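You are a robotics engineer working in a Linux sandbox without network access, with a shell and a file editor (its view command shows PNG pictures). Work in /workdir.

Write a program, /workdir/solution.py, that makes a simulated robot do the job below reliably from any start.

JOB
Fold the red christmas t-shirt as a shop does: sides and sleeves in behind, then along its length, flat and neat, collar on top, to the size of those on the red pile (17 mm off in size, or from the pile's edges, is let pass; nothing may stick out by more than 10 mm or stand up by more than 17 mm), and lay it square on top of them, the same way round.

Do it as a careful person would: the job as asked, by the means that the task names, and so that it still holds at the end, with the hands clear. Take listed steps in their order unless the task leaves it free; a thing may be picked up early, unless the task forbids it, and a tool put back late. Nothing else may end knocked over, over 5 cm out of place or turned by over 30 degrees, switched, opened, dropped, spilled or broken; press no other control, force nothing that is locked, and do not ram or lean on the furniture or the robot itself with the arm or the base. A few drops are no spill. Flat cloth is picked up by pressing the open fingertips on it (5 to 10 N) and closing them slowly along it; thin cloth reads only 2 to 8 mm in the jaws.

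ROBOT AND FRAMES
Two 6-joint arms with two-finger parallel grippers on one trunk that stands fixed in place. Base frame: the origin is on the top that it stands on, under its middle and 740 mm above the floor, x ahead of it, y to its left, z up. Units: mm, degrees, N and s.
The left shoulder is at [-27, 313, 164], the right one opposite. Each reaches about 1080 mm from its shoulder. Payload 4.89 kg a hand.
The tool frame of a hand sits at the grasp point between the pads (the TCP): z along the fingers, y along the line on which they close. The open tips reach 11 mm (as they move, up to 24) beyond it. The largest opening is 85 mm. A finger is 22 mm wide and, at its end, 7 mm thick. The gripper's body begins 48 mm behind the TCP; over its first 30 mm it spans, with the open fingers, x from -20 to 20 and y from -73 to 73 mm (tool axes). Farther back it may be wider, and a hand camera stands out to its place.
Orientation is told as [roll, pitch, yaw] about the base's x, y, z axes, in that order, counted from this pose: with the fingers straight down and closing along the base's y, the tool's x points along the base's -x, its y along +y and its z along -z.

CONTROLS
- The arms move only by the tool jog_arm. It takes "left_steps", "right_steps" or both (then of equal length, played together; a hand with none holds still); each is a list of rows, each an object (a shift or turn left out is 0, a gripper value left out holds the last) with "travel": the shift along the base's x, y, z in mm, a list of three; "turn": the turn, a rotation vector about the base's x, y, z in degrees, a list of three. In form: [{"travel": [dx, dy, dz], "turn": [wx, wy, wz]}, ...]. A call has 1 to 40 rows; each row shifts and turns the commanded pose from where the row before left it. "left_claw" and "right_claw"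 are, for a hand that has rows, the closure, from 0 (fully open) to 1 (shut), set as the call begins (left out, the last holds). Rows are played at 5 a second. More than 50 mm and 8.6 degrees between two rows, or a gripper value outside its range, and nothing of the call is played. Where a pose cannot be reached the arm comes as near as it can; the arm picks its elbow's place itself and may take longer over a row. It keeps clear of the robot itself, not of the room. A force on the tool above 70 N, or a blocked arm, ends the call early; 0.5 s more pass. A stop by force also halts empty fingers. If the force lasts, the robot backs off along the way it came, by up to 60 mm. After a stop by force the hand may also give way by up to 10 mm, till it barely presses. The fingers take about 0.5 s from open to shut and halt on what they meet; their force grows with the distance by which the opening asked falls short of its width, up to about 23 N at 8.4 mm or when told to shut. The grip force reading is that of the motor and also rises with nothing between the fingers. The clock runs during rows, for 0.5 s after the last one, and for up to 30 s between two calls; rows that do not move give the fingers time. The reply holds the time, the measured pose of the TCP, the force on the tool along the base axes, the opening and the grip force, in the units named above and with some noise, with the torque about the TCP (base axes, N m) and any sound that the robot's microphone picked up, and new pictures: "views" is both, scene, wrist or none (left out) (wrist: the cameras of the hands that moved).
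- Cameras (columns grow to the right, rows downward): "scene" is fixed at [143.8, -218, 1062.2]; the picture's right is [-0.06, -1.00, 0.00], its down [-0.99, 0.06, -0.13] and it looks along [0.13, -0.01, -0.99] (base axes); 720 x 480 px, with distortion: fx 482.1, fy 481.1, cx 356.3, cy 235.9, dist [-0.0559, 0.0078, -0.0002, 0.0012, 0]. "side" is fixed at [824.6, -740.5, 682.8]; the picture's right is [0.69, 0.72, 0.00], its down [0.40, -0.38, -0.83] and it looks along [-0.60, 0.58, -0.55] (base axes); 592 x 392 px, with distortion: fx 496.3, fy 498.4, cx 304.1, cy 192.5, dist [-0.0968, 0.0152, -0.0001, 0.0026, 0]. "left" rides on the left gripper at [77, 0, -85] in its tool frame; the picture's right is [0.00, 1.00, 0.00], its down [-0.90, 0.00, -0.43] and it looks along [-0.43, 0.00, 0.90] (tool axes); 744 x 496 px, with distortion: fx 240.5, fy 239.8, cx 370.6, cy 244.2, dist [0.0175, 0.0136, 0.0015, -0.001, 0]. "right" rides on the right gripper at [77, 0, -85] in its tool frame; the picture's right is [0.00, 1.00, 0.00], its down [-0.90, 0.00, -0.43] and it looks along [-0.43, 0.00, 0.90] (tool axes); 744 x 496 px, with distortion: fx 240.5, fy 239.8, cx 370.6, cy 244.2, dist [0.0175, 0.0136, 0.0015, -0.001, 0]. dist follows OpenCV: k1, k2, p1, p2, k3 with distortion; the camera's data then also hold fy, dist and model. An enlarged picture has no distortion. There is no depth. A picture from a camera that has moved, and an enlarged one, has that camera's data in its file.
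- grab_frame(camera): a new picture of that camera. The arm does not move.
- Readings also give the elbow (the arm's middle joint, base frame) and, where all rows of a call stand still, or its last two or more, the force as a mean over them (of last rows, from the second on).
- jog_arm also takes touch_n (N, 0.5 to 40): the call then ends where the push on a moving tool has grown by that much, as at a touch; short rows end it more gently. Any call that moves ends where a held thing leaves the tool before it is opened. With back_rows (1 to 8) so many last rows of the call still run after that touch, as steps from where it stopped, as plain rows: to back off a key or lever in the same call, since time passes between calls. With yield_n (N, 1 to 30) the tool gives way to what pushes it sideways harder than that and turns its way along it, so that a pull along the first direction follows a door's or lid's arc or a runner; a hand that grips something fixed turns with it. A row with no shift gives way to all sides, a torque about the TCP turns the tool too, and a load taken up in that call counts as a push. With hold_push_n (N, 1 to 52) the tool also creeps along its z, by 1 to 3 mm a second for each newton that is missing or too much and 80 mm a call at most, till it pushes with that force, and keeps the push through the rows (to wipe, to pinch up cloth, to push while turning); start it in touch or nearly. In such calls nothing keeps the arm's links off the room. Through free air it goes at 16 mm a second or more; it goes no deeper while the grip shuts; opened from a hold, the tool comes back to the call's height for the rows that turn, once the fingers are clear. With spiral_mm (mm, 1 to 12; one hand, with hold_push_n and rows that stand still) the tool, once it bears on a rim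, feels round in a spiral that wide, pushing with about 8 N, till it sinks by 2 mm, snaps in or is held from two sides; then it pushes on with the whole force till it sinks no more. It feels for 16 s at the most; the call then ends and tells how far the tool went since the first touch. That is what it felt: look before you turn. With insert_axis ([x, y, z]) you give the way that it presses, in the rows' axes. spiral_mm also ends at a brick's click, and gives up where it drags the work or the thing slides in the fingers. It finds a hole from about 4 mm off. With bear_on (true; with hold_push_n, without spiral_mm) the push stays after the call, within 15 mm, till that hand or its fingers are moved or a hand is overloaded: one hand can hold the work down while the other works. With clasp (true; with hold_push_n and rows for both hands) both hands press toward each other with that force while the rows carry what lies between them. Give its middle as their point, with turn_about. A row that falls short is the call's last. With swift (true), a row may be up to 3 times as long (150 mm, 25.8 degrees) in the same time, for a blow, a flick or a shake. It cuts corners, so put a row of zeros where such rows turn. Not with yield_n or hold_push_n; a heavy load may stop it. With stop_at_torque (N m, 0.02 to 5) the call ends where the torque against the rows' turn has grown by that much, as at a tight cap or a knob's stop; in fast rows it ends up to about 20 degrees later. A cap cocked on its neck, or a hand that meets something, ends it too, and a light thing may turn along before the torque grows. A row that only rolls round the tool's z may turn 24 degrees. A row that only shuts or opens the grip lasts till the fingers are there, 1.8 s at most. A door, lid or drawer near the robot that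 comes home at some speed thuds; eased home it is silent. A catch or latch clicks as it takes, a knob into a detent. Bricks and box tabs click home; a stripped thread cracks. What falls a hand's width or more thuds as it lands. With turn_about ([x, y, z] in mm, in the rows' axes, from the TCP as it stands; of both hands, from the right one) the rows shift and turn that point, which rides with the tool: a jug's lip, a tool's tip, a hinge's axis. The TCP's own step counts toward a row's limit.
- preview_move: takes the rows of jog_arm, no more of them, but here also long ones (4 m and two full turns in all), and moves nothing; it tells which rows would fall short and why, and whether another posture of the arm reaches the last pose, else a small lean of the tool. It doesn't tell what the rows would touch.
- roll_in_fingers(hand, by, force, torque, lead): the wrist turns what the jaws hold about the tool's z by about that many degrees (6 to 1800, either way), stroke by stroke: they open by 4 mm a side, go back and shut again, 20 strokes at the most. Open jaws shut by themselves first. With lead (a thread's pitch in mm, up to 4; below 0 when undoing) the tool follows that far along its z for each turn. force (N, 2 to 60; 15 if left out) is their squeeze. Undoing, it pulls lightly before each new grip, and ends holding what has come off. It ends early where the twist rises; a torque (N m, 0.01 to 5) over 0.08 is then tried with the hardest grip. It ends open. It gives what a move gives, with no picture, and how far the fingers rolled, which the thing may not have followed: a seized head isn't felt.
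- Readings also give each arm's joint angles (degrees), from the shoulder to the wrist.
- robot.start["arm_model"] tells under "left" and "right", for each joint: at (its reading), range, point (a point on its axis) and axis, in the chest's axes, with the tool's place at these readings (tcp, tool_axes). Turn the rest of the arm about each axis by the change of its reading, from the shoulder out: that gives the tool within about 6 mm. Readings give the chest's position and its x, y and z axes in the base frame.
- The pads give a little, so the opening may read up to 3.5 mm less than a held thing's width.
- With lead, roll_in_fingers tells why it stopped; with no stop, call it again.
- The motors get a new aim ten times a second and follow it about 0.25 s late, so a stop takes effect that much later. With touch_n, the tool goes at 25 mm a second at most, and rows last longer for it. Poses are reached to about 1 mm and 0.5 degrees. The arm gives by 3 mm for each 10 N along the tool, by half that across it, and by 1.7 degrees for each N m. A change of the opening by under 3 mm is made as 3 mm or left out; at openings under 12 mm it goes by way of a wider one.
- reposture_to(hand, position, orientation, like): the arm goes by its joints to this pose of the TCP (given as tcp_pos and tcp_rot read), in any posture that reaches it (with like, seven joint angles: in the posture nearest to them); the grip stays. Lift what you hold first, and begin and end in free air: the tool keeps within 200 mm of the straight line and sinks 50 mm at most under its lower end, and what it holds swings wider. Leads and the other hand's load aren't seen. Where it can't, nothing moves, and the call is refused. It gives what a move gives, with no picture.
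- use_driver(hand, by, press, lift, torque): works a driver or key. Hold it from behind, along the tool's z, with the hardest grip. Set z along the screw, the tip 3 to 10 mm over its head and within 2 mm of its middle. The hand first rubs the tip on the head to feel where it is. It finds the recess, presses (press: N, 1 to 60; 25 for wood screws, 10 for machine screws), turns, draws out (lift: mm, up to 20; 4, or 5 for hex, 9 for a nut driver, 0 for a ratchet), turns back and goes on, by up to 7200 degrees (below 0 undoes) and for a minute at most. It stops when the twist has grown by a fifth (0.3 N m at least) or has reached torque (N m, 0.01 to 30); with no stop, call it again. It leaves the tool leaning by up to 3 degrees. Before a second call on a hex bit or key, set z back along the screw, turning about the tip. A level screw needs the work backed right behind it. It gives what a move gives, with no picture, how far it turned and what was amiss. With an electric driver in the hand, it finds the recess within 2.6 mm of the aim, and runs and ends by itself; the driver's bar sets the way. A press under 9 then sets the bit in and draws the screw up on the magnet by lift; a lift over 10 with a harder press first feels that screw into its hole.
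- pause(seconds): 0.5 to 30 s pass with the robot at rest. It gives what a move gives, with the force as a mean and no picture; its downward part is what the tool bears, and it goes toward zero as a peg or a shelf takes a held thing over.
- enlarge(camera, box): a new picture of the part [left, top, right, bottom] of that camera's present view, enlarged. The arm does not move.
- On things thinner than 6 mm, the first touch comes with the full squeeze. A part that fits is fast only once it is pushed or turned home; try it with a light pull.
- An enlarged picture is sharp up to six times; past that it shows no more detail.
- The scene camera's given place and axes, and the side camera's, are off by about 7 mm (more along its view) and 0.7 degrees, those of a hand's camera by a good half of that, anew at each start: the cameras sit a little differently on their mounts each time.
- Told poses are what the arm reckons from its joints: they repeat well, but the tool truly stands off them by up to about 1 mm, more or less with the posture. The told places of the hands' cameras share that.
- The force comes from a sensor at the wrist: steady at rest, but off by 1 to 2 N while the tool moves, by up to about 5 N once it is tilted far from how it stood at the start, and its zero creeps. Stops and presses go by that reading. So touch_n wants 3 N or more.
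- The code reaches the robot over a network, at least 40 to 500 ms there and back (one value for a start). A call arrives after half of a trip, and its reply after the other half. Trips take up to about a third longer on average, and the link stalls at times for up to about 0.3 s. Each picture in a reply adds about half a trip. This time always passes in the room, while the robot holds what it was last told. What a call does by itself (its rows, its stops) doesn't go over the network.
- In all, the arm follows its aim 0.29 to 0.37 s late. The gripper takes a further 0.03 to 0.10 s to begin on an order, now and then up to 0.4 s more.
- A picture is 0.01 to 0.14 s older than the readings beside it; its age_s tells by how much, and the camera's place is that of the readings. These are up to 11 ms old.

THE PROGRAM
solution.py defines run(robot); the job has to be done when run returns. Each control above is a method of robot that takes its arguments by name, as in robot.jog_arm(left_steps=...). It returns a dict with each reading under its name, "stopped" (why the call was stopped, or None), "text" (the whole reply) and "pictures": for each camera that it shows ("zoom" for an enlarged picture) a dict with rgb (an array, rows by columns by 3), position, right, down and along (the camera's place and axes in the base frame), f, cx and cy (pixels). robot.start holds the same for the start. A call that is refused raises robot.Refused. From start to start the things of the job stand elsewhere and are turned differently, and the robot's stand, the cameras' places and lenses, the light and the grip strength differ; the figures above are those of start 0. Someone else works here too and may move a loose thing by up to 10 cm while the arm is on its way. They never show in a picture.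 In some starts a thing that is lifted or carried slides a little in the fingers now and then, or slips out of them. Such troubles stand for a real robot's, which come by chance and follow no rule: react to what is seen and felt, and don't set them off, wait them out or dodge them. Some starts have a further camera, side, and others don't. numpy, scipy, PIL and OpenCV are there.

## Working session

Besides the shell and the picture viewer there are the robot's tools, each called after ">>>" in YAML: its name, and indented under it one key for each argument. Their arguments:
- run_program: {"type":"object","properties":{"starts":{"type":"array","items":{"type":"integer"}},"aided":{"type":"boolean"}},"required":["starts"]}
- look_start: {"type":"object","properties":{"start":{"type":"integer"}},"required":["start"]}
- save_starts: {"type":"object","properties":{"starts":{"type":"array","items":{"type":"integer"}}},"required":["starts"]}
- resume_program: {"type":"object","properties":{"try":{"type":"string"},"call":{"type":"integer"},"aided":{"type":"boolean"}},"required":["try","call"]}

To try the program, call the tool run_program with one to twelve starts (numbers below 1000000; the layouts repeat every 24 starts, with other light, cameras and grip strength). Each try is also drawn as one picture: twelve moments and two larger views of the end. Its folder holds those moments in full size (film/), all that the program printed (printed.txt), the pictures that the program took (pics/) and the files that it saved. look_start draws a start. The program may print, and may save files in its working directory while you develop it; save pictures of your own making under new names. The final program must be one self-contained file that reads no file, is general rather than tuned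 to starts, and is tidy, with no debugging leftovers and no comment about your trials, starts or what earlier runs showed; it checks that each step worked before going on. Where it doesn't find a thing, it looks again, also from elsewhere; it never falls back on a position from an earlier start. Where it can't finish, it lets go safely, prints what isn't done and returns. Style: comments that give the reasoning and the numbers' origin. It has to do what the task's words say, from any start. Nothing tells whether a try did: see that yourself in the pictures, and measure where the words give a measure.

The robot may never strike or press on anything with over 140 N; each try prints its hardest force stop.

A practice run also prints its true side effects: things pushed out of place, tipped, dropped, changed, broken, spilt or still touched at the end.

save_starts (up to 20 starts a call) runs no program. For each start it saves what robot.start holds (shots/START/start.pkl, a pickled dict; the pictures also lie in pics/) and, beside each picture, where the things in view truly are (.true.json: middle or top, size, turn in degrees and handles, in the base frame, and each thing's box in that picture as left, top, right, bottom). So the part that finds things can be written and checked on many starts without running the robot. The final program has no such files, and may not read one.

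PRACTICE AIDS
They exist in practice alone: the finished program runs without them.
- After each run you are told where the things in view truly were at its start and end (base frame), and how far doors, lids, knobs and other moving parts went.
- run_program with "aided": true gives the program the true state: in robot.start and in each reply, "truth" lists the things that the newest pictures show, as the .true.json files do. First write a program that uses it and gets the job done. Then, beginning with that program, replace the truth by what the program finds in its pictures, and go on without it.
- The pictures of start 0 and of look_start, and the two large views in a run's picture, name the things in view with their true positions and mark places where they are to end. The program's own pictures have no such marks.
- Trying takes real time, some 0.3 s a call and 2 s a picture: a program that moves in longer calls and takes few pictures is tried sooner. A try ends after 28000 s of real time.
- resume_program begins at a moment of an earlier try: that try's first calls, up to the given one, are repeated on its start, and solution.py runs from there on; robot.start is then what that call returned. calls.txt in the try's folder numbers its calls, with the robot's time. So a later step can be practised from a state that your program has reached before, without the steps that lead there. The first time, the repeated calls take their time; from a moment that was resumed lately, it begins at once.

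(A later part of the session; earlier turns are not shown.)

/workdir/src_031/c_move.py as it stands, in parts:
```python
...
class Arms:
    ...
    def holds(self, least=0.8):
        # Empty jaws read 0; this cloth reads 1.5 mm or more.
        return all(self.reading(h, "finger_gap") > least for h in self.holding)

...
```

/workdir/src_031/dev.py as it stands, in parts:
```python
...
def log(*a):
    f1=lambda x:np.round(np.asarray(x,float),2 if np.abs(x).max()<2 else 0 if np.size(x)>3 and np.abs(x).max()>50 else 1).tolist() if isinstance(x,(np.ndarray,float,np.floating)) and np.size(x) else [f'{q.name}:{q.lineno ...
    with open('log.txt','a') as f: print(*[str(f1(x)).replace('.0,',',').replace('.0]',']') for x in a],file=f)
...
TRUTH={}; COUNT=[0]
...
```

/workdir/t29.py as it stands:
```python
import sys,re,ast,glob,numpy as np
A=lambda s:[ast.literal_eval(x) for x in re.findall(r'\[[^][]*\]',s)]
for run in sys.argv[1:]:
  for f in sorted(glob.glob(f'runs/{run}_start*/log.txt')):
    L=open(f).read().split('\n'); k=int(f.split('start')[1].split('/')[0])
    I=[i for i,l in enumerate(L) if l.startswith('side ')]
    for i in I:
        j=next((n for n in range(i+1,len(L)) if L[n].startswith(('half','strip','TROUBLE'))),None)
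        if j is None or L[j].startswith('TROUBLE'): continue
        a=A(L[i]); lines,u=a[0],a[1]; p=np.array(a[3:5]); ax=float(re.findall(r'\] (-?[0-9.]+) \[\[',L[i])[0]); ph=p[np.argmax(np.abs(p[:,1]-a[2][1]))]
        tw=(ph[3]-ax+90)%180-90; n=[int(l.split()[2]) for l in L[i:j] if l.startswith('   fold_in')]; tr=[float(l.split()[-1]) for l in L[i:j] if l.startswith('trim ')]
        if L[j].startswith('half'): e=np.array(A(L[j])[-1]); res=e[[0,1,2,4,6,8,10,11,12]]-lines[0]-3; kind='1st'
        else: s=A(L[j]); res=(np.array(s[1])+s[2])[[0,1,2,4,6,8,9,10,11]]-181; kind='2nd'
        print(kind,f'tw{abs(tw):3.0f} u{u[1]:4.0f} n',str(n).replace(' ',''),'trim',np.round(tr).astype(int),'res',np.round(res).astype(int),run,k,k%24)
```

View /workdir/v/m.png

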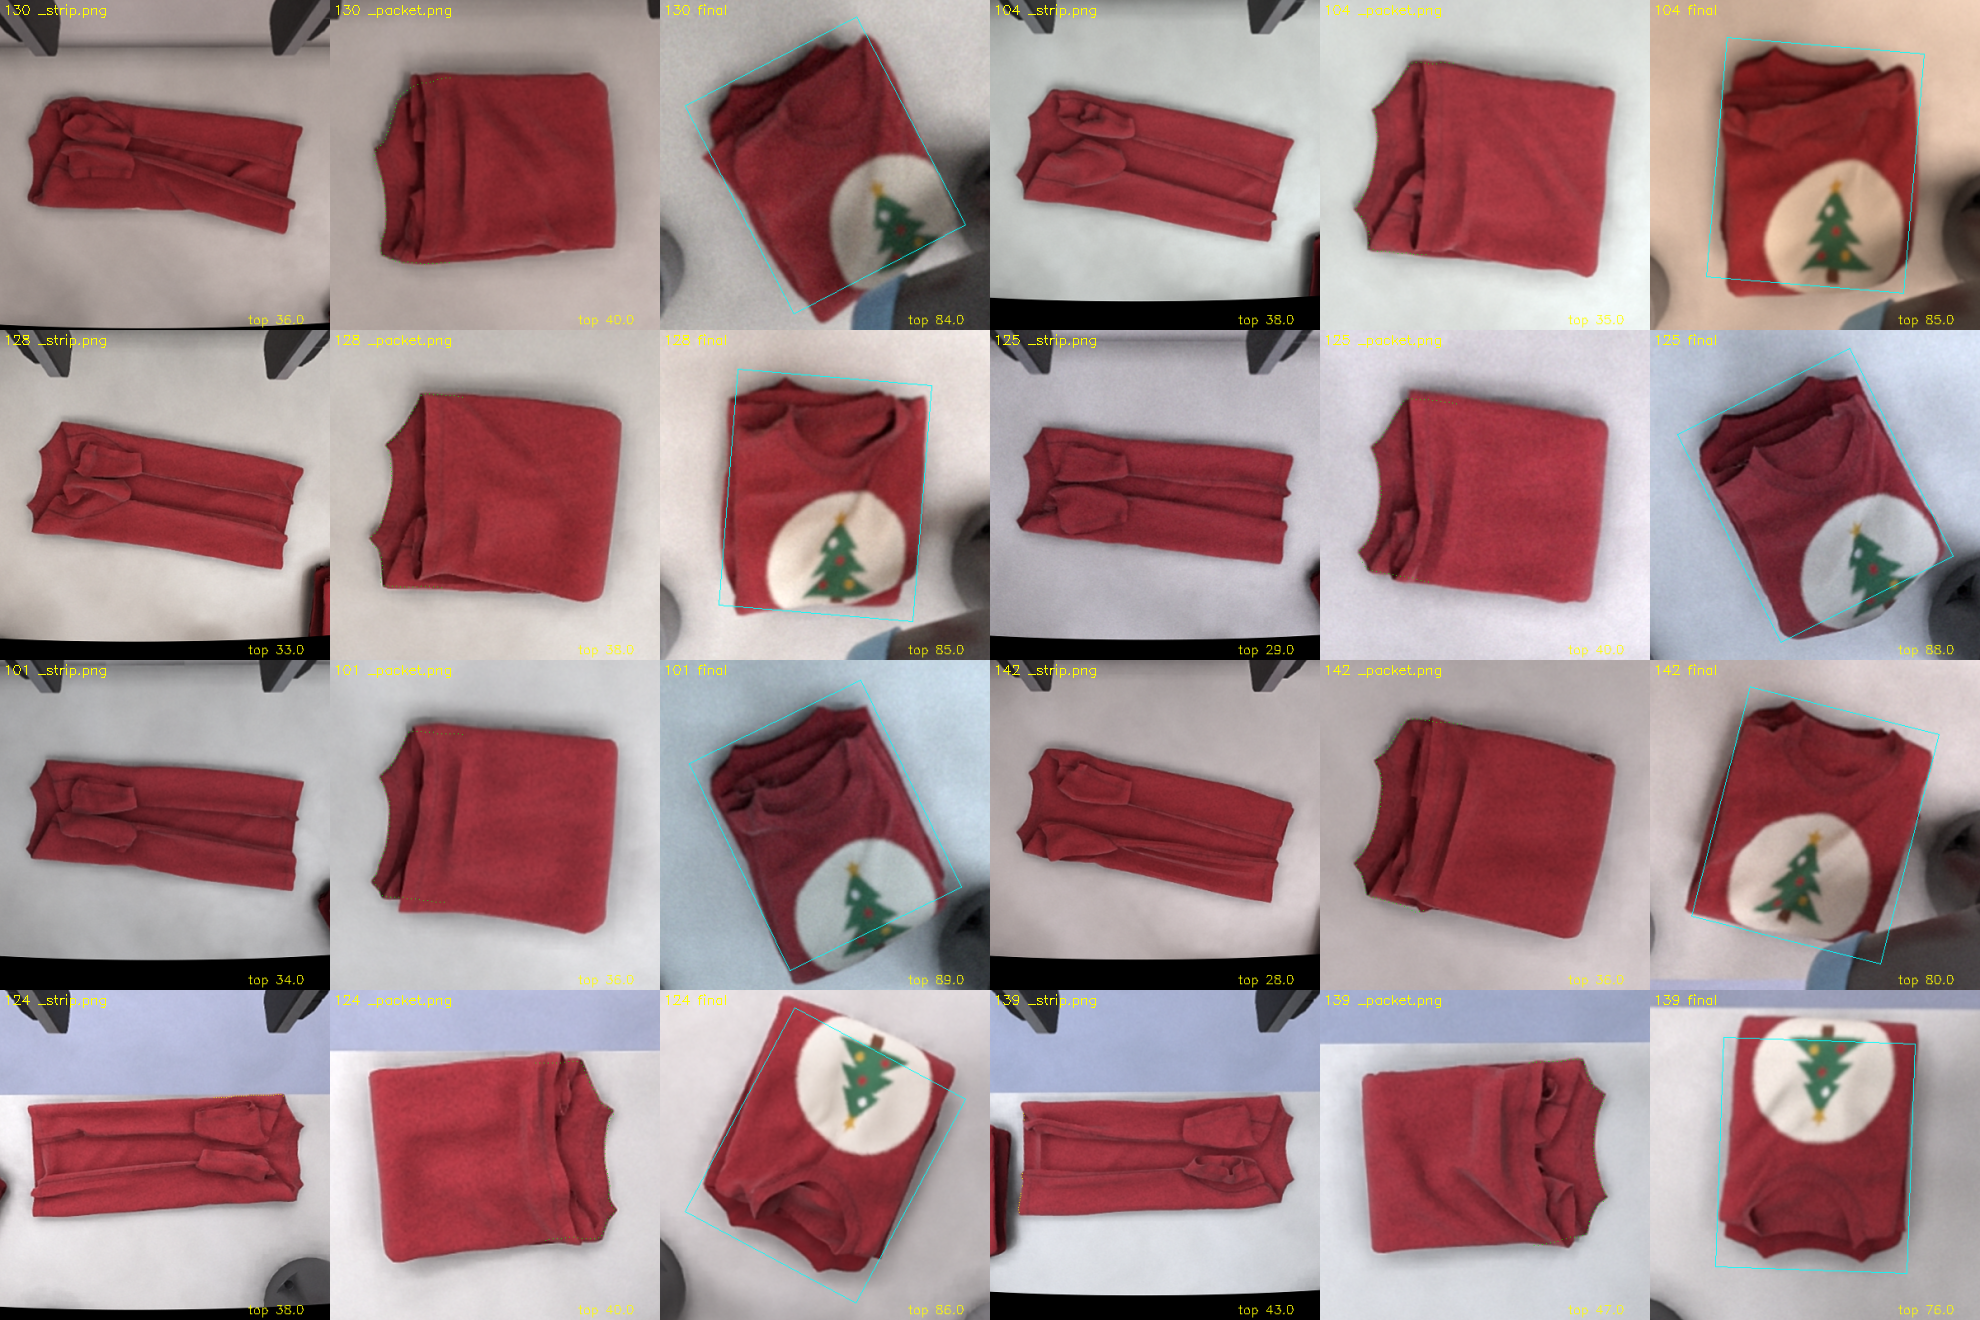

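```bash
cd /workdir && grep -n "def log_truth" -A16 src/dev.py; cat > t33.py <<'EOF'
import sys,glob,re,ast,numpy as np
A={0,1,2,3,4,6,7,12,19,21}
R=[]
for run in sys.argv[1:]:
  for d in sorted(glob.glob(f'runs/{run}_start*')):
    k=int(d.split('start')[-1]); L=open(d+'/log.txt').read().split('\n')
    carry=None; holds=None; ready=False
    for i,l in enumerate(L):
        m=re.match(r'(carry|packet|aside|inspect|behind|strip|TRUTH|   holds|RESULT|pile) (.*)',l)
        if not m: continue
        key,rest=m.groups(); key=key.strip()
        if key=='carry': carry=rest
        if key=='pile': ang=float(re.match(r'\[.*?\] (\S+)',rest).group(1))
        if key=='holds': holds=rest
        if key=='aside': aside=[float(x) for x in rest.split()]
        if key=='inspect' and carry: ins=rest; ready=True
        if key=='TRUTH' and ready:
            ready=False
            ls=[np.array(ast.literal_eval(x)) for x in re.findall(r'\[\[.*?\]\]',carry)]
            f,s,h=[np.array(ast.literal_eval(x)) for x in re.findall(r'\[.*?\]',holds)]; gap=float(holds.split()[-1])
            held=s+7-gap; order=[0,1] if k%24 in A else [1,0]
            C=np.array(ast.literal_eval(re.search(r'\[\[.*?\]\]',rest).group()))
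            c=lambda su,sw: C[np.argmax(su*C[:,0]+sw*C[:,1])]
            ex=ast.literal_eval(re.match(r'\[.*?\]',ins).group())
            early=(32 if k%24 in A else 0)-(aside[1] if len(aside)>1 else 0)
            neck=ast.literal_eval(rest.split('neck ')[1].split(' pile')[0])
            print(run,k,'L%d'%(k%24),'early %d'%early,'held',(held-f).round(),'lean7',ls[2][order,1],'lean9',ls[-1][order,1],'leanu',ls[2][order,0],'as',aside[0],'back +u',c(1,-1),'-u',c(-1,-1),'ex',ex[0],ex[2],'neck',neck[0])
            for j,su in ((0,1),(1,-1)): R.append((c(su,-1)[1],ls[2][order[j],1],ls[-1][order[j],1],early,18*(run!='029'),(held-f).mean()-160,(held-held.mean())[j],ls[2][order[1-j],1],c(su,-1)[0],ls[2][:,0].mean(),aside[0]))
            carry=None
R=np.array(R,float); np.save('/tmp/R.npy',R)
for cols,n in (((1,3,4,5,6,7),'lean7 early endw held diff otherlean'),((1,3,4,6),'lean7 early endw diff'),((2,3,4,6),'lean9 early endw diff')):
    X=np.c_[np.ones(len(R)),R[:,cols]]; b=np.linalg.lstsq(X,R[:,0],rcond=None)[0]; print(n,b.round(2),'rms',(X@b-R[:,0]).std().round(1),R[:,0].std().round(1))
P=R.reshape(-1,2,R.shape[1]); D=P[:,0]-P[:,1]
X=np.c_[np.ones(len(D)),D[:,1],D[:,6],P[:,0,9]]; b=np.linalg.lstsq(X,D[:,0],rcond=None)[0]; print('skew: lean diff, held diff, leanu',b.round(2),(X@b-D[:,0]).std(),D[:,0].std())
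U=P[:,:,8].mean(1); b=np.linalg.lstsq(X,U,rcond=None)[0]; print('u: lean diff, held diff, leanu',b.round(2),(X@b-U).std(),U.std())
EOF
python3 t33.py 029 030 031 | sed 's/  */ /g' | sort -k3,3V; python3 t29.py 030 031 | sort | cut -c1-200
```

```text
52:def log_truth(table):
53-    T=table.arms.robot.grab_frame(camera="scene").get("truth") or []
54-    s=[t for t in T if 'christmas' in t['name']]; p=sorted([t for t in T if 'folded' in t['name']],key=lambda t:-t['centre'][2])
55-    if s and p:
56-        f=Frame(p[0]['centre'][:2],heading(p[0]['yaw']+90.)); c=f.local(np.array(s[0]['corners'],float)[:,:2])
57-        log("TRUTH corners",c,"thick",s[0]['top_z']-42,"neck",f.local(np.array(s[0]['neck'][:2],float)),"pile err",f.local(table.pile.origin),float(wrap(angle(table.pile.axis)-angle(f.axis))))
029 72 L0 early 32 held [156. 169.] lean7 [-27 -9] lean9 [-15 -13] leanu [-27 -16] as -21.7 back +u [ 89 -136] -u [ -87 -137] ex 0.7 6.7 neck -3.6
030 96 L0 early 49 held [158. 158.] lean7 [-24 -41] lean9 [ -5 -29] leanu [-31 -23] as -27.7 back +u [ 73 -117] -u [-103 -94] ex 12.4 9.2 neck 4.6
031 120 L0 early 32 held [167. 156.] lean7 [-25 -41] lean9 [ -5 -31] leanu [-32 -23] as -28.4 back +u [ 66 -114] -u [-105 -92] ex 18 10.1 neck 21.6
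029 73 L1 early 32 held [160. 158.] lean7 [-20 1] lean9 [-23 -1] leanu [-8 -2] as -5.1 back +u [ 103 -126] -u [ -79 -144] ex 4 11.8 neck -2.8
029 74 L2 early 32 held [164. 173.] lean7 [-5 0] lean9 [-8 0] leanu [-1 0] as -0.4 back +u [ 107 -135] -u [ -62 -140] ex 1.7 13 neck -11.4
030 99 L3 early 32 held [157. 157.] lean7 [-24 -13] lean9 [-23 -17] leanu [-18 -11] as -14.9 back +u [ 91 -114] -u [ -90 -110] ex 3 8.9 neck -4.3
031 124 L4 early 32 held [155. 167.] lean7 [-10 0] lean9 [-16 0] leanu [0 0] as -0.47 back +u [ 106 -119] -u [ -72 -137] ex 3.1 17.6 neck -4.8
029 77 L5 early 0 held [172. 156.] lean7 [41 50] lean9 [22 26] leanu [-15 -14] as -14.8 back +u [ 74 -122] -u [ -88 -135] ex -0.9 -2.6 neck 19.9
030 101 L5 early 0 held [170. 155.] lean7 [39 37] lean9 [20 16] leanu [-16 -13] as -14.9 back +u [ 73 -112] -u [ -97 -119] ex 3.7 -3.3 neck 4.8
031 125 L5 early 0 held [167. 149.] lean7 [42 49] lean9 [24 28] leanu [-15 -13] as -14.6 back +u [ 85 -99] -u [ -84 -109] ex -3 2.6 neck 13.2
030 102 L6 early 32 held [162. 162.] lean7 [-4 -8] lean9 [ -7 -14] leanu [-3 -1] as -2.0 back +u [ 82 -130] -u [ -95 -120] ex 13.7 2.4 neck 4
029 80 L8 early 0 held [153. 149.] lean7 [-31 2] lean9 [-34 2] leanu [-10 -3] as -6.8 back +u [ 86 -110] -u [ -93 -101] ex 4.6 7.1 neck 9.6
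030 104 L8 early 23 held [168. 150.] lean7 [-33 1] lean9 [-36 1] leanu [-12 -3] as -7.4 back +u [ 92 -82] -u [ -67 -118] ex 4.1 11.1 neck 12.8
031 128 L8 early 0 held [158. 146.] lean7 [-33 2] lean9 [-36 2] leanu [-12 -3] as -7.7 back +u [ 90 -67] -u [ -74 -110] ex 11.4 5.7 neck 3
031 130 L10 early 0 held [170. 147.] lean7 [-19 37] lean9 [-25 37] leanu [-33 -10] as -15.0 back +u [ 87 -100] -u [ -74 -125] ex 11.2 9.6 neck 35.5
029 83 L11 early 0 held [168. 155.] lean7 [-42 15] lean9 [-34 16] leanu [-23 -6] as -14.5 back +u [ 75 -109] -u [ -99 -107] ex 14.3 2.7 neck 12.9
030 109 L13 early 0 held [168. 156.] lean7 [40 0] lean9 [20 0] leanu [-13 -2] as -7.5 back +u [ 77 -111] -u [ -95 -125] ex 7.4 -2.2 neck 11.2
029 86 L14 early 0 held [162. 168.] lean7 [62 47] lean9 [37 25] leanu [-19 -15] as -18.0 back +u [ 89 -124] -u [ -91 -140] ex 7.2 3.2 neck -8.1
030 110 L14 early 0 held [158. 168.] lean7 [65 48] lean9 [37 23] leanu [-18 -15] as -16.9 back +u [ 88 -124] -u [ -86 -129] ex 6.7 3.3 neck -18.2
030 112 L16 early 0 held [165. 154.] lean7 [20 64] lean9 [15 29] leanu [-44 -28] as -40.5 back +u [ 82 -97] -u [-104 -97] ex 19.3 2.1 neck 7.9
031 136 L16 early 0 held [170. 164.] lean7 [ 98 -14] lean9 [41 -5] leanu [-47 -80] as -63.0 back +u [ 60 -112] -u [-121 -115] ex 29.3 -0.6 neck 3.5
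031 137 L17 early 0 held [168. 155.] lean7 [-24 16] lean9 [-28 9] leanu [-13 -4] as -8.6 back +u [ 86 -80] -u [-89 -98] ex 1 4.7 neck -8.7
029 91 L19 early 32 held [163. 161.] lean7 [-3 0] lean9 [-4 0] leanu [0 0] as -0.13 back +u [ 69 -145] -u [-107 -143] ex 10.9 6 neck -32.5
031 139 L19 early 32 held [162. 153.] lean7 [-6 1] lean9 [-10 0] leanu [-1 -1] as -0.9 back +u [ 76 -134] -u [ -90 -132] ex 5.9 2.4 neck 4.5
030 117 L21 early 32 held [162. 159.] lean7 [-11 3] lean9 [-16 2] leanu [ 0 -1] as -0.44 back +u [ 96 -116] -u [ -89 -119] ex 3 10.1 neck 5.5
031 142 L22 early 0 held [165. 156.] lean7 [-30 0] lean9 [-35 0] leanu [-9 -4] as -6.5 back +u [ 73 -90] -u [-99 -95] ex 11.3 5.6 neck 7.1
skew: lean diff, held diff, leanu [ 6.85 -0.01 0.67 0.27] 12.971008589882622 14.894699426504626
u: lean diff, held diff, leanu [ 1.64 -0.12 -0.32 0.32] 9.014835517166066 11.874295369938562
lean7 early endw diff [-116.37 -0.29 -0.66 0.98 0.46] rms 11.1 17.6
lean7 early endw held diff otherlean [-114.02 -0.23 -0.74 0.94 -0.42 0.69 -0.14] rms 10.2 17.6
lean9 early endw diff [-118.46 -0.45 -0.63 0.96 0.23] rms 10.8 17.6
1st tw  0 u 175 n [9,19] trim [20 18] res [6 6 5 4 3 3 5 4 5] 031 124 4
1st tw  0 u 181 n [9,19] trim [17  7] res [ 5  6  6  4  3 -2 -3 -1  1] 030 112 16
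1st tw  0 u 186 n [2,19] trim [16  6] res [1 2 3 3 5 5 5 5 0] 030 100 4
1st tw  0 u 186 n [9,18] trim [18 20] res [-2 -1  1  2  0  0  0 -2 -6] 030 102 6
1st tw  0 u 187 n [7,18] trim [9 6] res [  3   3   2  -1  -4 -10 -14 -13 -17] 030 110 14
1st tw  0 u 187 n [9,18] trim [15 12] res [ 0  4  5  4  4  2  1  0 -4] 030 99 3
1st tw  0 u 188 n [1,19] trim [13 14] res [ 1 -1 -2 -2 -7 -7 -5 -4 -4] 031 139 19
1st tw  0 u 188 n [11,19] trim [18 13] res [ 5  6  7  6  3 -4 -5 -6 -6] 030 101 5
1st tw  0 u 188 n [8,18] trim [21 14] res [ 1  2  2 -1 -4 -8 -7 -6 -7] 031 125 5
1st tw  1 u 163 n [14,17] trim [22 13] res [-16 -13 -11  -9  -8  -8  -4   0  -3] 030 104 8
1st tw  1 u 171 n [9,17] trim [14 10] res [-4 -3 -1  1 -1 -4 -6 -8 -5] 030 119 23
1st tw  1 u 177 n [8,17] trim [18 14] res [  6   5   3   1  -2  -5  -7  -7 -12] 030 96 0
1st tw  1 u 183 n [11,17] trim [20 14] res [-5 -1  1  1  3 -1  4  3  2] 031 143 23
1st tw  1 u 185 n [4,19] trim [14 17] res [-2 -1  0  2  2  4  6  5  1] 030 102 6
1st tw  1 u 186 n [11,19] trim [20 16] res [2 4 4 4 3 2 2 2 1] 031 136 16
1st tw  1 u 187 n [9,17] trim [16 14] res [-4  2  4  4  4  2  4  4  2] 031 128 8
1st tw  1 u 187 n [9,18] trim [15 15] res [8 8 8 8 7 6 6 5 1] 030 117 21
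1st tw  1 u 188 n [13,18] trim [16 14] res [ 3  5  5  3  4 -1 -1 -1 -1] 030 106 10
1st tw  1 u 188 n [4,19] trim [18 20] res [ 2  2  2  2  0 -2 -4 -4 -6] 031 120 0
1st tw 25 u 180 n [9,17] trim [17 14] res [-3  1  2  1  1 -2  1  3  3] 030 109 13
1st tw 26 u 188 n [0,16] trim [13 22] res [ 1  1  0  1  1 -2 -1 -1  2] 031 134 14
1st tw 26 u 188 n [1,16] trim [16  4] res [-35 -25 -16  -8  -4  -3   1   1   2] 030 119 23
1st tw 26 u 188 n [11,15] trim [22 18] res [ 1  3  5  5  1 -3 -4 -1 -4] 031 142 22
1st tw 26 u 188 n [13,15] trim [21  6] res [-13 -11  -9  -6  -3  -2   3   3  -1] 030 104 8
1st tw 26 u 188 n [2,14] trim [16 19] res [ 0  0  0  2  0 -4 -2  2  0] 031 140 20
1st tw 26 u 188 n [2,16] trim [15 18] res [  1  -1  -1   0  -1  -8 -12 -12 -17] 031 137 17
1st tw 26 u 188 n [4,14] trim [15 15] res [-4 -2  0  0  2  0  4  6  4] 031 140 20
1st tw 26 u 188 n [7,17] trim [15 -8] res [  4   5   2  -3  -6 -11 -12 -12 -14] 030 110 14
1st tw 46 u 188 n [11,12] trim [22 30] res [ -4  -2  -1  -3  -5 -10 -17 -21 -26] 031 130 10
2nd tw  0 u 184 n [20,12,18] trim [18 24] res [-3 -3 -3 -1  0 -3 -6 -2  1] 031 137 17
2nd tw  0 u 188 n [10,19,19] trim [ 8 11] res [ 3  2  1 -4 -6 -7 -8 -5 -1] 030 96 0
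2nd tw  0 u 188 n [10,20,19] trim [14 15] res [-1  1  1 -1 -1 -5 -5 -3 -1] 030 110 14
2nd tw  0 u 188 n [19,14,19] trim [10 26] res [-4 -1  0 -2 -3 -1  2  7  8] 030 102 6
2nd tw  0 u 188 n [20,13,19] trim [11 12] res [-4 -1  0 -1 -3 -4 -3  0  1] 030 102 6
2nd tw  0 u 188 n [8,20,18] trim [19 26] res [-7 -4 -1  1  3  2  5  7  9] 031 136 16
2nd tw  0 u 188 n [9,20,19] trim [14 23] res [-3 -2 -1  0  1  1  1  4  7] 030 112 16
2nd tw  1 u 181 n [20,12,18] trim [20 26] res [-5 -1 -1  0 -1 -1  1  4  6] 031 120 0
2nd tw  1 u 188 n [1,20,19] trim [13 14] res [-5 -2 -2  0  2  2  4  9  8] 031 134 14
2nd tw  1 u 188 n [11,20,19] trim [20 11] res [ 1  0  0  0 -7 -7 -5 -3 -3] 031 139 19
2nd tw  1 u 188 n [19,18,19] trim [ 9 13] res [-9 -4 -2 -2 -3 -4 -3 -2  1] 030 99 3
2nd tw 25 u 188 n [10,2,19] trim [12 21] res [-4 -3 -3 -4 -3 -3 -1  3  4] 030 117 21
2nd tw 25 u 188 n [20,15,19] trim [ 3 14] res [ -5  -5  -8 -18 -18 -13  -8  -6   0] 031 130 10
2nd tw 25 u 188 n [4,20,18] trim [18 13] res [-3  1  2  4  1 -3 -5 -3  0] 031 140 20
2nd tw 26 u 188 n [1,20,19] trim [14 27] res [-8 -3 -2 -3 -3 -2  1  4  5] 031 128 8
2nd tw 26 u 188 n [10,20,19] trim [19 15] res [ -3   0   0  -3  -7 -11  -9  -8  -5] 031 125 5
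2nd tw 26 u 188 n [21,9,19] trim [10  9] res [-2  1  1 -2 -6 -9 -8 -8 -8] 031 124 4
2nd tw 26 u 188 n [9,20,19] trim [10 -4] res [  0   0   1   1  -5 -17 -18 -17 -17] 030 101 5
2nd tw 45 u 188 n [1,20,18] trim [16 27] res [ -6  -4  -3  -5  -8 -12 -12  -8  -6] 031 140 20
2nd tw 45 u 188 n [19,13,19] trim [12 14] res [ -4   1  -2  -5  -7 -14 -10  -9  -9] 031 143 23
2nd tw 45 u 188 n [2,18,19] trim [16 18] res [-7 -3  0  3  2  0 -1  2  7] 030 104 8
2nd tw 45 u 188 n [8,20,19] trim [22  1] res [-12  -7  -3  -3  -5  -7 -10  -4   5] 031 142 22
2nd tw 46 u 174 n [11,20,19] trim [15  1] res [-17  -3  -2  -4  -8  -6  -4  -1  -4] 030 109 13
2nd tw 46 u 179 n [19,15,19] trim [15 14] res [-4 -3  0  2  5  0  0  0 -1] 030 119 23
2nd tw 46 u 188 n [20,13,19] trim [  1 -10] res [-10  -6 -10 -20 -27 -25 -22 -19 -19] 030 106 10
2nd tw 61 u 154 n [0,20,9] trim [16 19] res [ -3  -1   0   4   6  -2  -3  -3 -11] 030 100 4
2nd tw 61 u 188 n [0,15,19] trim [ 16 -12] res [-34 -23 -21 -24 -26 -27 -26 -22 -20] 030 119 23
```

```bash
cd /workdir && cat t29.py; for r in 031_start130 031_start125 031_start120 031_start128 030_start104 031_start137; do echo == $r; grep -E "^(TROUBLE|strip|half|side|slide|first|trim)" runs/$r/log.txt | cut -c1-200 ; done; for f in runs/03[01]_start*/log.txt; do grep -E "^(half|slide|first|side)" $f | awk '/^side/{s=0} /^slide/{s=1;sl=$0} /^first/{print s, $0, (s?sl:"")}'; done | sort
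```

```text
import sys,re,ast,glob,numpy as np
A=lambda s:[ast.literal_eval(x) for x in re.findall(r'\[[^][]*\]',s)]
for run in sys.argv[1:]:
  for f in sorted(glob.glob(f'runs/{run}_start*/log.txt')):
    L=open(f).read().split('\n'); k=int(f.split('start')[1].split('/')[0])
    I=[i for i,l in enumerate(L) if l.startswith('side ')]
    for i in I:
        j=next((n for n in range(i+1,len(L)) if L[n].startswith(('half','strip','TROUBLE'))),None)
        if j is None or L[j].startswith('TROUBLE'): continue
        a=A(L[i]); lines,u=a[0],a[1]; p=np.array(a[3:5]); ax=float(re.findall(r'\] (-?[0-9.]+) \[\[',L[i])[0]); ph=p[np.argmax(np.abs(p[:,1]-a[2][1]))]
        tw=(ph[3]-ax+90)%180-90; n=[int(l.split()[2]) for l in L[i:j] if l.startswith('   fold_in')]; tr=[float(l.split()[-1]) for l in L[i:j] if l.startswith('trim ')]
        if L[j].startswith('half'): e=np.array(A(L[j])[-1]); res=e[[0,1,2,4,6,8,10,11,12]]-lines[0]-3; kind='1st'
        else: s=A(L[j]); res=(np.array(s[1])+s[2])[[0,1,2,4,6,8,9,10,11]]-181; kind='2nd'
        print(kind,f'tw{abs(tw):3.0f} u{u[1]:4.0f} n',str(n).replace(' ',''),'trim',np.round(tr).astype(int),'res',np.round(res).astype(int),run,k,k%24)
== 031_start130
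slide [-4.2, -2.9, -26.3, -1.4] -40.0
half [1.02, 0.67] -2.4 [159, 157, 157, 158, 159, 160, 160, 160, 205, 221, 234, 210, 141]
side 1 4 [86.1, 86.1] [150.1, 188] 0 [337.8, -32.4] 86.5 [[539, 305, 0, 41, -4, -3], [477, -32, 0, 86, 0, 0]]
trim 0 21.6
trim 1 29.5
half [-3.2, -1.4] 1.65 [85, 87, 88, 87, 86, 85, 84, 81, 79, 75, 72, 68, 63]
slide [67, -4, 85, -5] [60, 60]
half [-7.9, 5] 9.9 [83, 88, 94, 96, 100, 104, 106, 109, 113, 119, 119, 126, 119]
first [91.7, 124.8]
side -1 11 [84.5, 43.5] [148.5, 188] 0 [401.6, -36.3] 93.9 [[198, 302, 0, -61, 10, -15], [264, -37, 0, -86, 0, 0]]
trim 0 2.8
trim+ 0.74
trim 1 14.4
strip [182.8, 439] [91, 87, 83, 78, 73, 71, 74, 77, 80, 84, 87, 90] [85, 89, 90, 89, 90, 90, 89, 88, 88, 89, 88, 91] [[8, 2], [429, 414]]
slide [-19, -0.9, -19, -0.9] -40.0
== 031_start125
side 1 0 [86, 86] [154, 188] 0 [337.3, -59.9] 83.5 [[556, 271, 0, 83, 0, 0], [480, -67, 0, 83, 0, 0]]
trim 0 21.1
trim 1 13.8
half [1.64, 0.93] -0.72 [90, 91, 91, 90, 88, 86, 85, 84, 81, 80, 82, 83, 82]
slide [50, 1.9, 42.1, 2.8] [60, 60]
half [1.51, 1.55] 2.3 [93, 98, 97, 97, 95, 95, 95, 94, 93, 93, 96, 99, 98]
first [97.6, 98.2]
side -1 7 [78.3, 69.7] [146.7, 188] 0 [374.4, -61.4] 86.3 [[218, 301, 0, -68, 7, -13], [240, -44, 0, 87, 0, 0]]
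trim 0 19.2
trim+ 18.9
trim 1 14.8
strip [182.2, 437] [91, 91, 90, 91, 89, 89, 87, 86, 86, 87, 86, 86] [87, 90, 91, 91, 89, 88, 87, 86, 84, 85, 87, 90] [[2, 3], [433, 418]]
== 031_start120
slide [-12, 9, -76, 9] 40.0
half [-0.96, -0.48] 0.93 [166, 161, 161, 161, 161, 161, 162, 162, 173, 180, 186, 190, 137]
side -1 0 [86.5, 86.5] [146.2, 188] 0 [288.3, 61.4] -95.7 [[422, 39, 0, -95, 0, 0], [432, -309, 0, 85, 0, 0]]
trim 0 18.0
trim 1 20.5
half [1.3, 2.9] 0.15 [91, 91, 92, 92, 91, 90, 89, 88, 87, 87, 86, 85, 84]
slide [79, 41, 106, 39] [-60, -60]
half [-6.4, -1.3] 0.16 [97, 98, 98, 98, 97, 95, 94, 92, 92, 92, 90, 90, 89]
first [98.4, 90.1]
side 1 10 [78.5, 78.9] [153, 180.9] 0 [345.6, 97.8] -89.3 [[204, 87, 0, 90, 0, 0], [177, -258, 0, -90, 2, 15]]
trim 0 19.7
trim+ 19.8
trim 1 25.6
slide [-15, 1.4, -26.9, 1.6] 30.0
strip [190.5, 445.5] [82, 86, 86, 89, 89, 89, 89, 91, 91, 93, 94, 95] [94, 94, 94, 94, 92, 92, 91, 89, 89, 89, 91, 92] [[-0, 4], [434, 426]]
== 031_start128
side 1 0 [86.5, 86.5] [153.8, 186.8] 0 [340.9, -87.2] 83.7 [[558, 245, 0, 83, 0, 0], [484, -94, 0, 83, 0, 0]]
trim 0 16.5
trim 1 14.3
half [-0.21, 0.44] 0.36 [85, 91, 93, 93, 94, 94, 94, 94, 92, 93, 94, 94, 92]
first [92, 93.9]
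side -1 11 [85, 75] [146.1, 188] 0 [330, -86.5] 83.5 [[191, 283, 0, -71, 7, -15], [197, -63, 0, 84, 0, 0]]
trim 0 14.1
trim+ 21.7
trim 1 26.7
strip [191.7, 438.9] [82, 84, 84, 82, 83, 82, 83, 84, 85, 88, 90, 90] [91, 94, 95, 95, 95, 95, 95, 95, 94, 94, 95, 96] [[6, -0], [425, 416]]
== 030_start104
side 1 0 [88.7, 88.7] [155, 162.9] 0 [343.4, -71.6] 80.8 [[553, 253, 0, 80, 0, 0], [487, -86, 0, 80, 0, 0]]
trim 0 22.5
trim 1 12.6
half [-10.3, 1.1] 1.34 [76, 79, 81, 82, 83, 84, 84, 86, 84, 85, 88, 92, 89]
first [80.5, 90.8]
side -1 8 [101, 82.7] [147, 188] 0 [342.5, -72.6] 81.6 [[215, 299, 0, -53, 9, -11], [209, -44, 0, 82, 0, 0]]
trim 0 16.0
trim+ 22.6
trim 1 17.9
strip [191.3, 437.4] [89, 90, 90, 90, 90, 89, 87, 86, 87, 88, 89, 92] [85, 88, 91, 93, 94, 95, 96, 96, 94, 92, 94, 96] [[7, -0], [424, 415]]
side 1 2 [88.7, 88.7] [156.3, 188] 0 [337.2, -69.9] 80.1 [[575, 245, 0, 54, -2, -2], [482, -86, 0, 80, 0, 0]]
trim 0 20.9
trim 1 6.0
half [-11.6, -0.1] 2.4 [79, 81, 83, 85, 86, 88, 89, 90, 90, 92, 95, 95, 91]
first [81.8, 95.3]
side -1 9 [99.5, 78] [142.1, 188] 0 [337.6, -69.9] 82.0 [[208, 301, 0, -52, 10, -12], [209, -43, 0, 83, 0, 0]]
trim 0 16.0
trim+ 19.2
trim 1 -9.8
== 031_start137
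slide [-5.6, -3.6, -34.1, -0.8] -40.0
half [0.93, -0.04] -1.35 [162, 159, 157, 155, 154, 153, 152, 152, 157, 167, 177, 180, 147]
side 1 5 [86.8, 86.8] [147.2, 188] 0 [328.2, -85.7] 86.5 [[529, 254, 0, 60, -6, -7], [465, -85, 0, 86, 0, 0]]
trim 0 14.6
trim 1 17.5
half [-3.9, -0.9] 0.12 [91, 89, 89, 90, 90, 89, 89, 87, 82, 79, 78, 78, 73]
slide [36.2, -2.5, 46.7, -3.3] [60, 60]
half [1, 5.4] 2.8 [94, 93, 96, 99, 99, 100, 100, 99, 96, 96, 97, 97, 94]
first [95, 97.2]
side -1 9 [82.5, 72.4] [148.6, 184.3] 0 [353.9, -89.9] 86.8 [[198, 273, 0, 87, 2, -16], [217, -73, 0, -93, 0, 0]]
trim 0 18.2
trim+ 17.3
trim 1 23.6
strip [182.9, 443.4] [90, 90, 90, 91, 90, 90, 90, 91, 90, 89, 90, 91] [88, 88, 88, 90, 90, 91, 91, 90, 88, 86, 89, 91] [[3, 14], [434, 424]]
0 first [80.5, 90.8] 
0 first [81.8, 95.3] 
0 first [88.8, 96.2] 
0 first [89.3, 89.8] 
0 first [89.7, 89] 
0 first [92, 93.9] 
0 first [92.2, 75.3] 
0 first [93.4, 76.8] 
0 first [93.8, 91.9] 
0 first [94.6, 88.8] 
0 first [96, 89.6] 
1 first [89.1, 95] slide [88, 3, 74, 5] [60, 60]
1 first [90.3, 98.9] slide [53, 10, 100, 10] [-60, -60]
1 first [91.7, 124.8] slide [67, -4, 85, -5] [60, 60]
1 first [92.3, 88.6] slide [72, 4, 55, 6] [60, 60]
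1 first [93.8, 95.9] slide [57, 9, 101, 9] [-60, -60]
1 first [94, 85] slide [78, 5, 104, 4] [-60, -60]
1 first [94.5, 101.5] slide [79, 45, 103, 44] [-60, -60]
1 first [95, 97.2] slide [36.2, -2.5, 46.7, -3.3] [60, 60]
1 first [95.5, 106.3] slide [81, 2, 72, 3] [60, 60]
1 first [96, 95.8] slide [80, 5, 105, 4] [-60, -60]
1 first [96.4, 87.3] slide [53, 4, 35, 7] [60, 60]
1 first [96.5, 103.9] slide [80, 26, 86, 26] [-60, -60]
1 first [97.4, 98.3] slide [132, 2, 120, 3] [57, 57]
1 first [97.5, 103.4] slide [73, -5, 94, -6] [60, 60]
1 first [97.6, 98.2] slide [50, 1.9, 42.1, 2.8] [60, 60]
1 first [98.4, 90.1] slide [79, 41, 106, 39] [-60, -60]
1 first [98.7, 100.9] slide [77, 4, 94, 3] [-60, -60]
1 first [99, 96.4] slide [88, 4, 110, 4] [-60, -60]
```

```bash
cd /workdir && cat src/a_head.py src/b_arm.py
```

```text
import contextlib
import itertools
from collections import namedtuple

import cv2
import numpy as np
from scipy import ndimage, optimize, spatial, stats
from scipy.spatial.transform import Rotation

HANDS = ("left", "right")
UP = np.array([0.0, 0.0, 1.0])


class Trouble(Exception):
    """A step did not work; the caller looks again and decides anew."""


class Missed(Trouble):
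    """The fingers caught no cloth and have left it as it lay."""


class Unseen(Trouble):
    """The shirt is nowhere on the table."""


def unit(v):
    v = np.asarray(v, float)
    return v / (np.linalg.norm(v, axis=-1, keepdims=True) + 1e-9)


def heading(degrees):
    return np.stack([np.cos(np.radians(degrees)), np.sin(np.radians(degrees))], -1)


def angle(v):
    return np.degrees(np.arctan2(v[..., 1], v[..., 0]))


def wrap(degrees):
    return (degrees + 180) % 360 - 180


def across(v):
    """v turned a quarter turn anticlockwise."""
    return np.stack([-v[..., 1], v[..., 0]], -1)


def length(v):
    return np.linalg.norm(v, axis=-1)


# ---------------------------------------------------------------------------
# The arms' shape. A hand's pose is six numbers: the place of the shut
# fingertips, the yaw, and the lean (degrees towards x and y) of the wrist.
# ---------------------------------------------------------------------------

TIP = 24.0                      # shut fingertips beyond the TCP (data sheet)
BASES = np.array([[60.0, 420.0, 0.0], [60.0, -420.0, 0.0]])
# Link lengths as robot.start["arm_model"] gives them.
SHOULDER_Z, UPPER_ARM, FOREARM, WRIST_OFFSET, WRIST_LINK, TOOL_LINK = 164, 425, 392.2, 133.3, 100, 242


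def tool_axes(pose):
    yaw, lean = np.radians(pose[..., 3]), np.radians(pose[..., 4:6])
    tilt = length(lean)[..., None] + 1e-9
    k = np.concatenate([across(lean), 0 * tilt], -1) / tilt

    def tilted(x, y):
        v = np.stack([x, y, 0 * x], -1)
        along = (k * v).sum(-1, keepdims=True)
        return v * np.cos(tilt) + np.cross(k, v) * np.sin(tilt) + k * along * (1 - np.cos(tilt))

    x, y = tilted(-np.cos(yaw), -np.sin(yaw)), tilted(-np.sin(yaw), np.cos(yaw))
    return x, y, np.cross(x, y)


def tcp_frame(pose):
    """The TCP's place, and its turn counted from the fingers-down pose."""
    x, y, z = tool_axes(pose)
    return pose[..., :3] - TIP * z, Rotation.from_matrix(np.stack([-x, y, -z], -1))


# Each link is a row of balls: (name, radius, count). The radii are those at
# which preview_move begins to report that the arm would meet the robot.
LINKS = [("shoulder", 90, 2), ("upper", 70, 8), ("elbow", 55, 3), ("forearm", 48, 9),
         ("wrist1", 44, 4), ("wrist2", 44, 3), ("wrist3", 44, 3), ("body", 38, 2),
         ("knuckles", 15, 5), ("finger", 11, 3), ("finger", 11, 3), ("camera", 15, 2),
         ("load", 0, 3)]
BALL_LINK = np.array([name for name, _, n in LINKS for _ in range(n)])
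BALL_RADIUS = np.array([float(r) for _, r, n in LINKS for _ in range(n)])
# The robot's fixed parts: both bases, and the foot, bracket and pole between them.
STAND = [((60, 420, 20), (60, 420, 175), 100, 3), ((60, -420, 20), (60, -420, 175), 100, 3),
         ((0, 0, 10), (0, 0, 50), 55, 2), ((-80, 0, 78), (25, 0, 78), 28, 4),
         ((-8, 0, 80), (-200, 0, 790), 38, 18)]
STAND_BALLS = np.concatenate([np.linspace(a, b, n) for a, b, _, n in STAND])
STAND_RADIUS = np.array([float(r) for _, _, r, n in STAND for _ in range(n)])


def arm_shape(hand, pose, gap):
    """The arm's balls, and how far (about mm) its joints are from their ends."""
    x, y, z = tool_axes(pose)
    side = (-1, 1)[hand]
    tcp = pose[..., :3] - TIP * z
    wrist3 = tcp - TOOL_LINK * z
    out = (wrist3 - BASES[hand])[..., :2]
    swing = angle(out) - side * np.degrees(np.arcsin(np.minimum(WRIST_OFFSET / length(out), 1)))
    ahead = np.concatenate([heading(swing), 0 * swing[..., None]], -1)
    inward = side * np.cross(UP, ahead)
    link = unit(side * np.cross(z, inward))
    wrist2 = wrist3 - WRIST_LINK * link
    shoulder = BASES[hand] + SHOULDER_Z * UP + 0 * tcp
    far, high = ((wrist2 - shoulder) * ahead).sum(-1), (wrist2 - shoulder)[..., 2]
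    reach = np.hypot(far, high)
    rise = np.arctan2(high, far) + np.arccos(np.clip(
        (UPPER_ARM ** 2 + reach ** 2 - FOREARM ** 2) / (2 * UPPER_ARM * reach), -1, 1))
    elbow = shoulder + UPPER_ARM * (np.cos(rise)[..., None] * ahead + np.sin(rise)[..., None] * UP)
    wrist1 = wrist2 - WRIST_OFFSET * inward
    roll = np.degrees(np.arctan2(-(y * link).sum(-1), -(x * link).sum(-1)))
    roll = pose[..., 3] - swing + wrap(roll - pose[..., 3] + swing)
    knuckle, finger, end = (42 + 18 * gap / 85) * y, (gap / 2 + 6) * y, (12 - 12 * gap / 85) * z
    ends = [(shoulder + 70 * inward, shoulder + 142 * inward),
            (shoulder + 138 * inward, elbow + 138 * inward),
            (elbow + 150 * inward, elbow + 7 * inward), (elbow + 7 * inward, wrist1 + 7 * inward),
            (wrist1 - 10 * inward, wrist2), (wrist2 - 20 * link, wrist3 - 30 * link),
            (wrist3 - 15 * z, tcp - 165 * z), (tcp - 130 * z, tcp - 95 * z),
            (tcp - 63 * z - knuckle, tcp - 63 * z + knuckle),
            (tcp - 35 * z + finger, tcp + end + finger), (tcp - 35 * z - finger, tcp + end - finger),
            (tcp + 80 * x - 92 * z, tcp + 50 * x - 110 * z), (pose[..., :3] - 40 * UP, pose[..., :3] - 140 * UP)]
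    balls = np.concatenate([np.linspace(a, b, n, axis=-2) for (a, b), (_, _, n) in zip(ends, LINKS)], -2)
    # A nearly straight elbow is slow, and the last joint ends at 175 degrees.
    slack = np.stack([810 - reach, reach - 130, 2 * (172 - np.abs(roll)), 2 * (165 - np.abs(swing))], -1)
    return balls, slack


def least_distances(loaded):
    """For each ball of the arms, how near each ball of the robot may come.
    The load is the folded shirt that hangs under a hand."""
    n = len(BALL_RADIUS)
    least = np.tile(BALL_RADIUS, 2)[:, None] + np.r_[BALL_RADIUS, BALL_RADIUS, STAND_RADIUS]
    root, load = np.isin(BALL_LINK, ("shoulder", "upper")), BALL_LINK == "load"
    arm = root | np.isin(BALL_LINK, ("elbow", "forearm"))
    hand = ~arm & ~load & (BALL_LINK != "wrist1")
    tested = np.zeros(least.shape, bool)
    tested[:n, n:2 * n] = np.outer(~load, ~load) | loaded * (np.outer(load, root) | np.outer(root, load))
    for k in (0, n):
        tested[k:k + n, k:k + n] = np.outer(hand | loaded * load, root)
        tested[k:k + n, 2 * n:] = (~root & ~load)[:, None]
    # Two arms that move together lag unequally; the long links sweep widest.
    least[:n, n:2 * n] += 10 + 25 * np.logical_or.outer(*[arm & ~root] * 2)
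    least[np.tile(load, 2)] -= 12   # cloth needs none of the margin that the robot keeps
    return np.where(tested, least, -1e3)


LEAST = least_distances(False), least_distances(True)
MAY_TOUCH = np.tile(np.isin(BALL_LINK, ("finger", "load")), 2)


def crowding(poses, gaps, walls, loaded, margin):
    """For pairs of poses [n, 2, 6]: a penalty for links that come nearer than
    the margin to anything, its slope by each pose, and each pair's least room."""
    nudged = poses[None] + 0.1 * np.r_[np.zeros((1, 6)), np.eye(6)][:, None, None]
    shapes = [arm_shape(h, nudged[:, :, h], gaps[h]) for h in (0, 1)]
    balls = np.concatenate([s[0][0] for s in shapes], 1)
    count, n = balls.shape[:2]
    others = np.concatenate([balls, np.broadcast_to(STAND_BALLS, (count,) + STAND_BALLS.shape)], 1)
    square = ((balls ** 2).sum(-1)[:, :, None] + (others ** 2).sum(-1)[:, None]
              - 2 * balls @ others.transpose(0, 2, 1))
    s, i, j = np.nonzero(square < np.maximum(LEAST[loaded] + margin, 0) ** 2 - 1e-3)
    apart = balls[s, i] - others[s, j]
    depth = LEAST[loaded][i, j] + margin - length(apart)
    push = np.zeros(others.shape)
    np.add.at(push, (s, i), -2 * depth[:, None] * unit(apart))
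    np.add.at(push, (s, j), 2 * depth[:, None] * unit(apart))
    push, penalty, worst = push[:, :n], (depth ** 2).sum(), np.zeros(count)
    np.maximum.at(worst, s, depth)
    radius = np.tile(BALL_RADIUS, 2)
    for normal, offset in walls + [(-UP, 0.0)]:
        depth = np.maximum(balls @ normal + radius + margin - offset, 0)
        if normal[2]:
            depth[:, MAY_TOUCH] = 0
        push += 2 * depth[..., None] * normal
        penalty, worst = penalty + (depth ** 2).sum(), np.maximum(worst, depth.max(1))
    slope = np.zeros(poses.shape)
    for h, (moved, slack) in enumerate(shapes):
        depth = np.maximum(margin - slack[0], 0)
        penalty, worst = penalty + (depth ** 2).sum(), np.maximum(worst, depth.max(1))
        slope[:, h] = 10 * (np.einsum("ksbx,sbx->sk", moved[1:] - moved[0], push[:, h * n // 2:(h + 1) * n // 2])
                            - np.einsum("ksb,sb->sk", slack[1:] - slack[0], 2 * depth))
    return penalty, slope, margin - worst


# How far a waypoint may give to make room, at the same cost each: mm in x, y,
# z, then degrees of yaw, of lean across and of lean along the closing line.
PINCHING = (0, 0, 0, 5, 12, 3)
TIPPING = (0, 0, 0, 10, 12, 3)
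SLIDING = (0, 0, 0, 40, 15, 8)
HOLDING = (0, 0, 0, 5, 15, 15)
ALOFT = (0, 0, 0, 12, 30, 30)
VIEWING = (25, 25, 15, 15, 5, 5)
PASSING = (100, 100, 30, 60, 30, 30)
IDLE = (150, 150, 80, 90, 30, 30)


def at(place, z, yaw, lean=(0, 0), give=HOLDING):
    """A waypoint: a pose, followed by how far it may give."""
    return np.r_[place[0], place[1], z, yaw, lean, give].astype(float)


def make_room(way, gaps, walls, loaded=False, margin=14.0, behind=False):
    """Bend waypoints [n, 2, 12] as little as needed for the whole way to be
    free. Gives the poses, the cost of the bending and the least room."""
    wish, count = way[..., :6], len(way)
    basis = np.einsum("nhk,kl->nhkl", way[..., 6:], np.eye(6))
    basis[..., 4, 4:] = way[..., 10:11] * heading(wish[..., 3])
    basis[..., 5, 4:] = way[..., 11:12] * heading(wish[..., 3] + 90)
    step = np.diff(wish, axis=0)
    travel = length(step[..., :3]) + 2 * length(step[..., 3:])
    along = np.concatenate([[0]] + [k + np.arange(1, m + 1) / m for k, m in
                                    enumerate(np.ceil(travel.max(1) / 70 + 0.1))])
    blend = np.maximum(1 - np.abs(along[:, None] - np.arange(count)), 0)
    # A change of 10 degrees in 100 mm costs as much as one unit of give.
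    stiff = np.r_[0, 0, 0, 0.3, 1, 1] / (travel[..., None] + 10)

    def bent(x):
        return np.einsum("nhk,nhkl->nhl", x.reshape(count, 2, 6), basis)

    def cost(x):
        bend = bent(x)
        penalty, slope, _ = crowding(np.einsum("sn,nhk->shk", blend, wish + bend), gaps, walls, loaded, margin)
        slope = np.einsum("sn,shk->nhk", blend, slope) / 4
        change = np.diff(bend, axis=0)
        slope[1:] += 2 * stiff * change
        slope[:-1] -= 2 * stiff * change
        return (x @ x + penalty / 4 + (stiff * change ** 2).sum(),
                2 * x + np.einsum("nhl,nhkl->nhk", slope, basis).ravel())

    # Close to its own base an arm has to lean outwards, so the search starts there;
    # with a load, also towards the other arm, which swings the shoulder out of its way.
    # Or the arm reaches round behind its base, and leaves the front to the other.
    out = wish[..., :2] - BASES[:, :2]
    lean = unit(out + (100, 0) - loaded * BASES[:, :2]) * np.maximum(300 + 50 * loaded - length(out), 0)[..., None] / 5
    if behind:
        close = np.clip((230 - length(out)) / 100, 0, 1)[..., None]
        lean += close * (np.sign(BASES[:, :2]) * (-22, -12) - lean) + close[:, ::-1] * (45, 0)
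    first = np.zeros(wish.shape)
    first[..., 4:] = np.einsum("nhkl,nhl->nhk", basis[..., 4:, 4:], lean) / np.maximum(way[..., 10:], 15) ** 2
    first = first.ravel() if loaded else min(first.ravel(), 0 * first.ravel(), key=lambda x: cost(x)[0])
    best = optimize.minimize(cost, first, jac=True, method="L-BFGS-B",
                             options={"maxiter": 90, "ftol": 1e-4})
    poses = wish + bent(best.x)
    room = crowding(np.einsum("sn,nhk->shk", blend, poses), gaps, walls, loaded, margin)[2]
    if not way[0, :, 6:].any():     # from a tight place, any way that is no tighter will do
        room = room - min(room[0] - 1, 0)
    return poses, best.fun, room.min()
```

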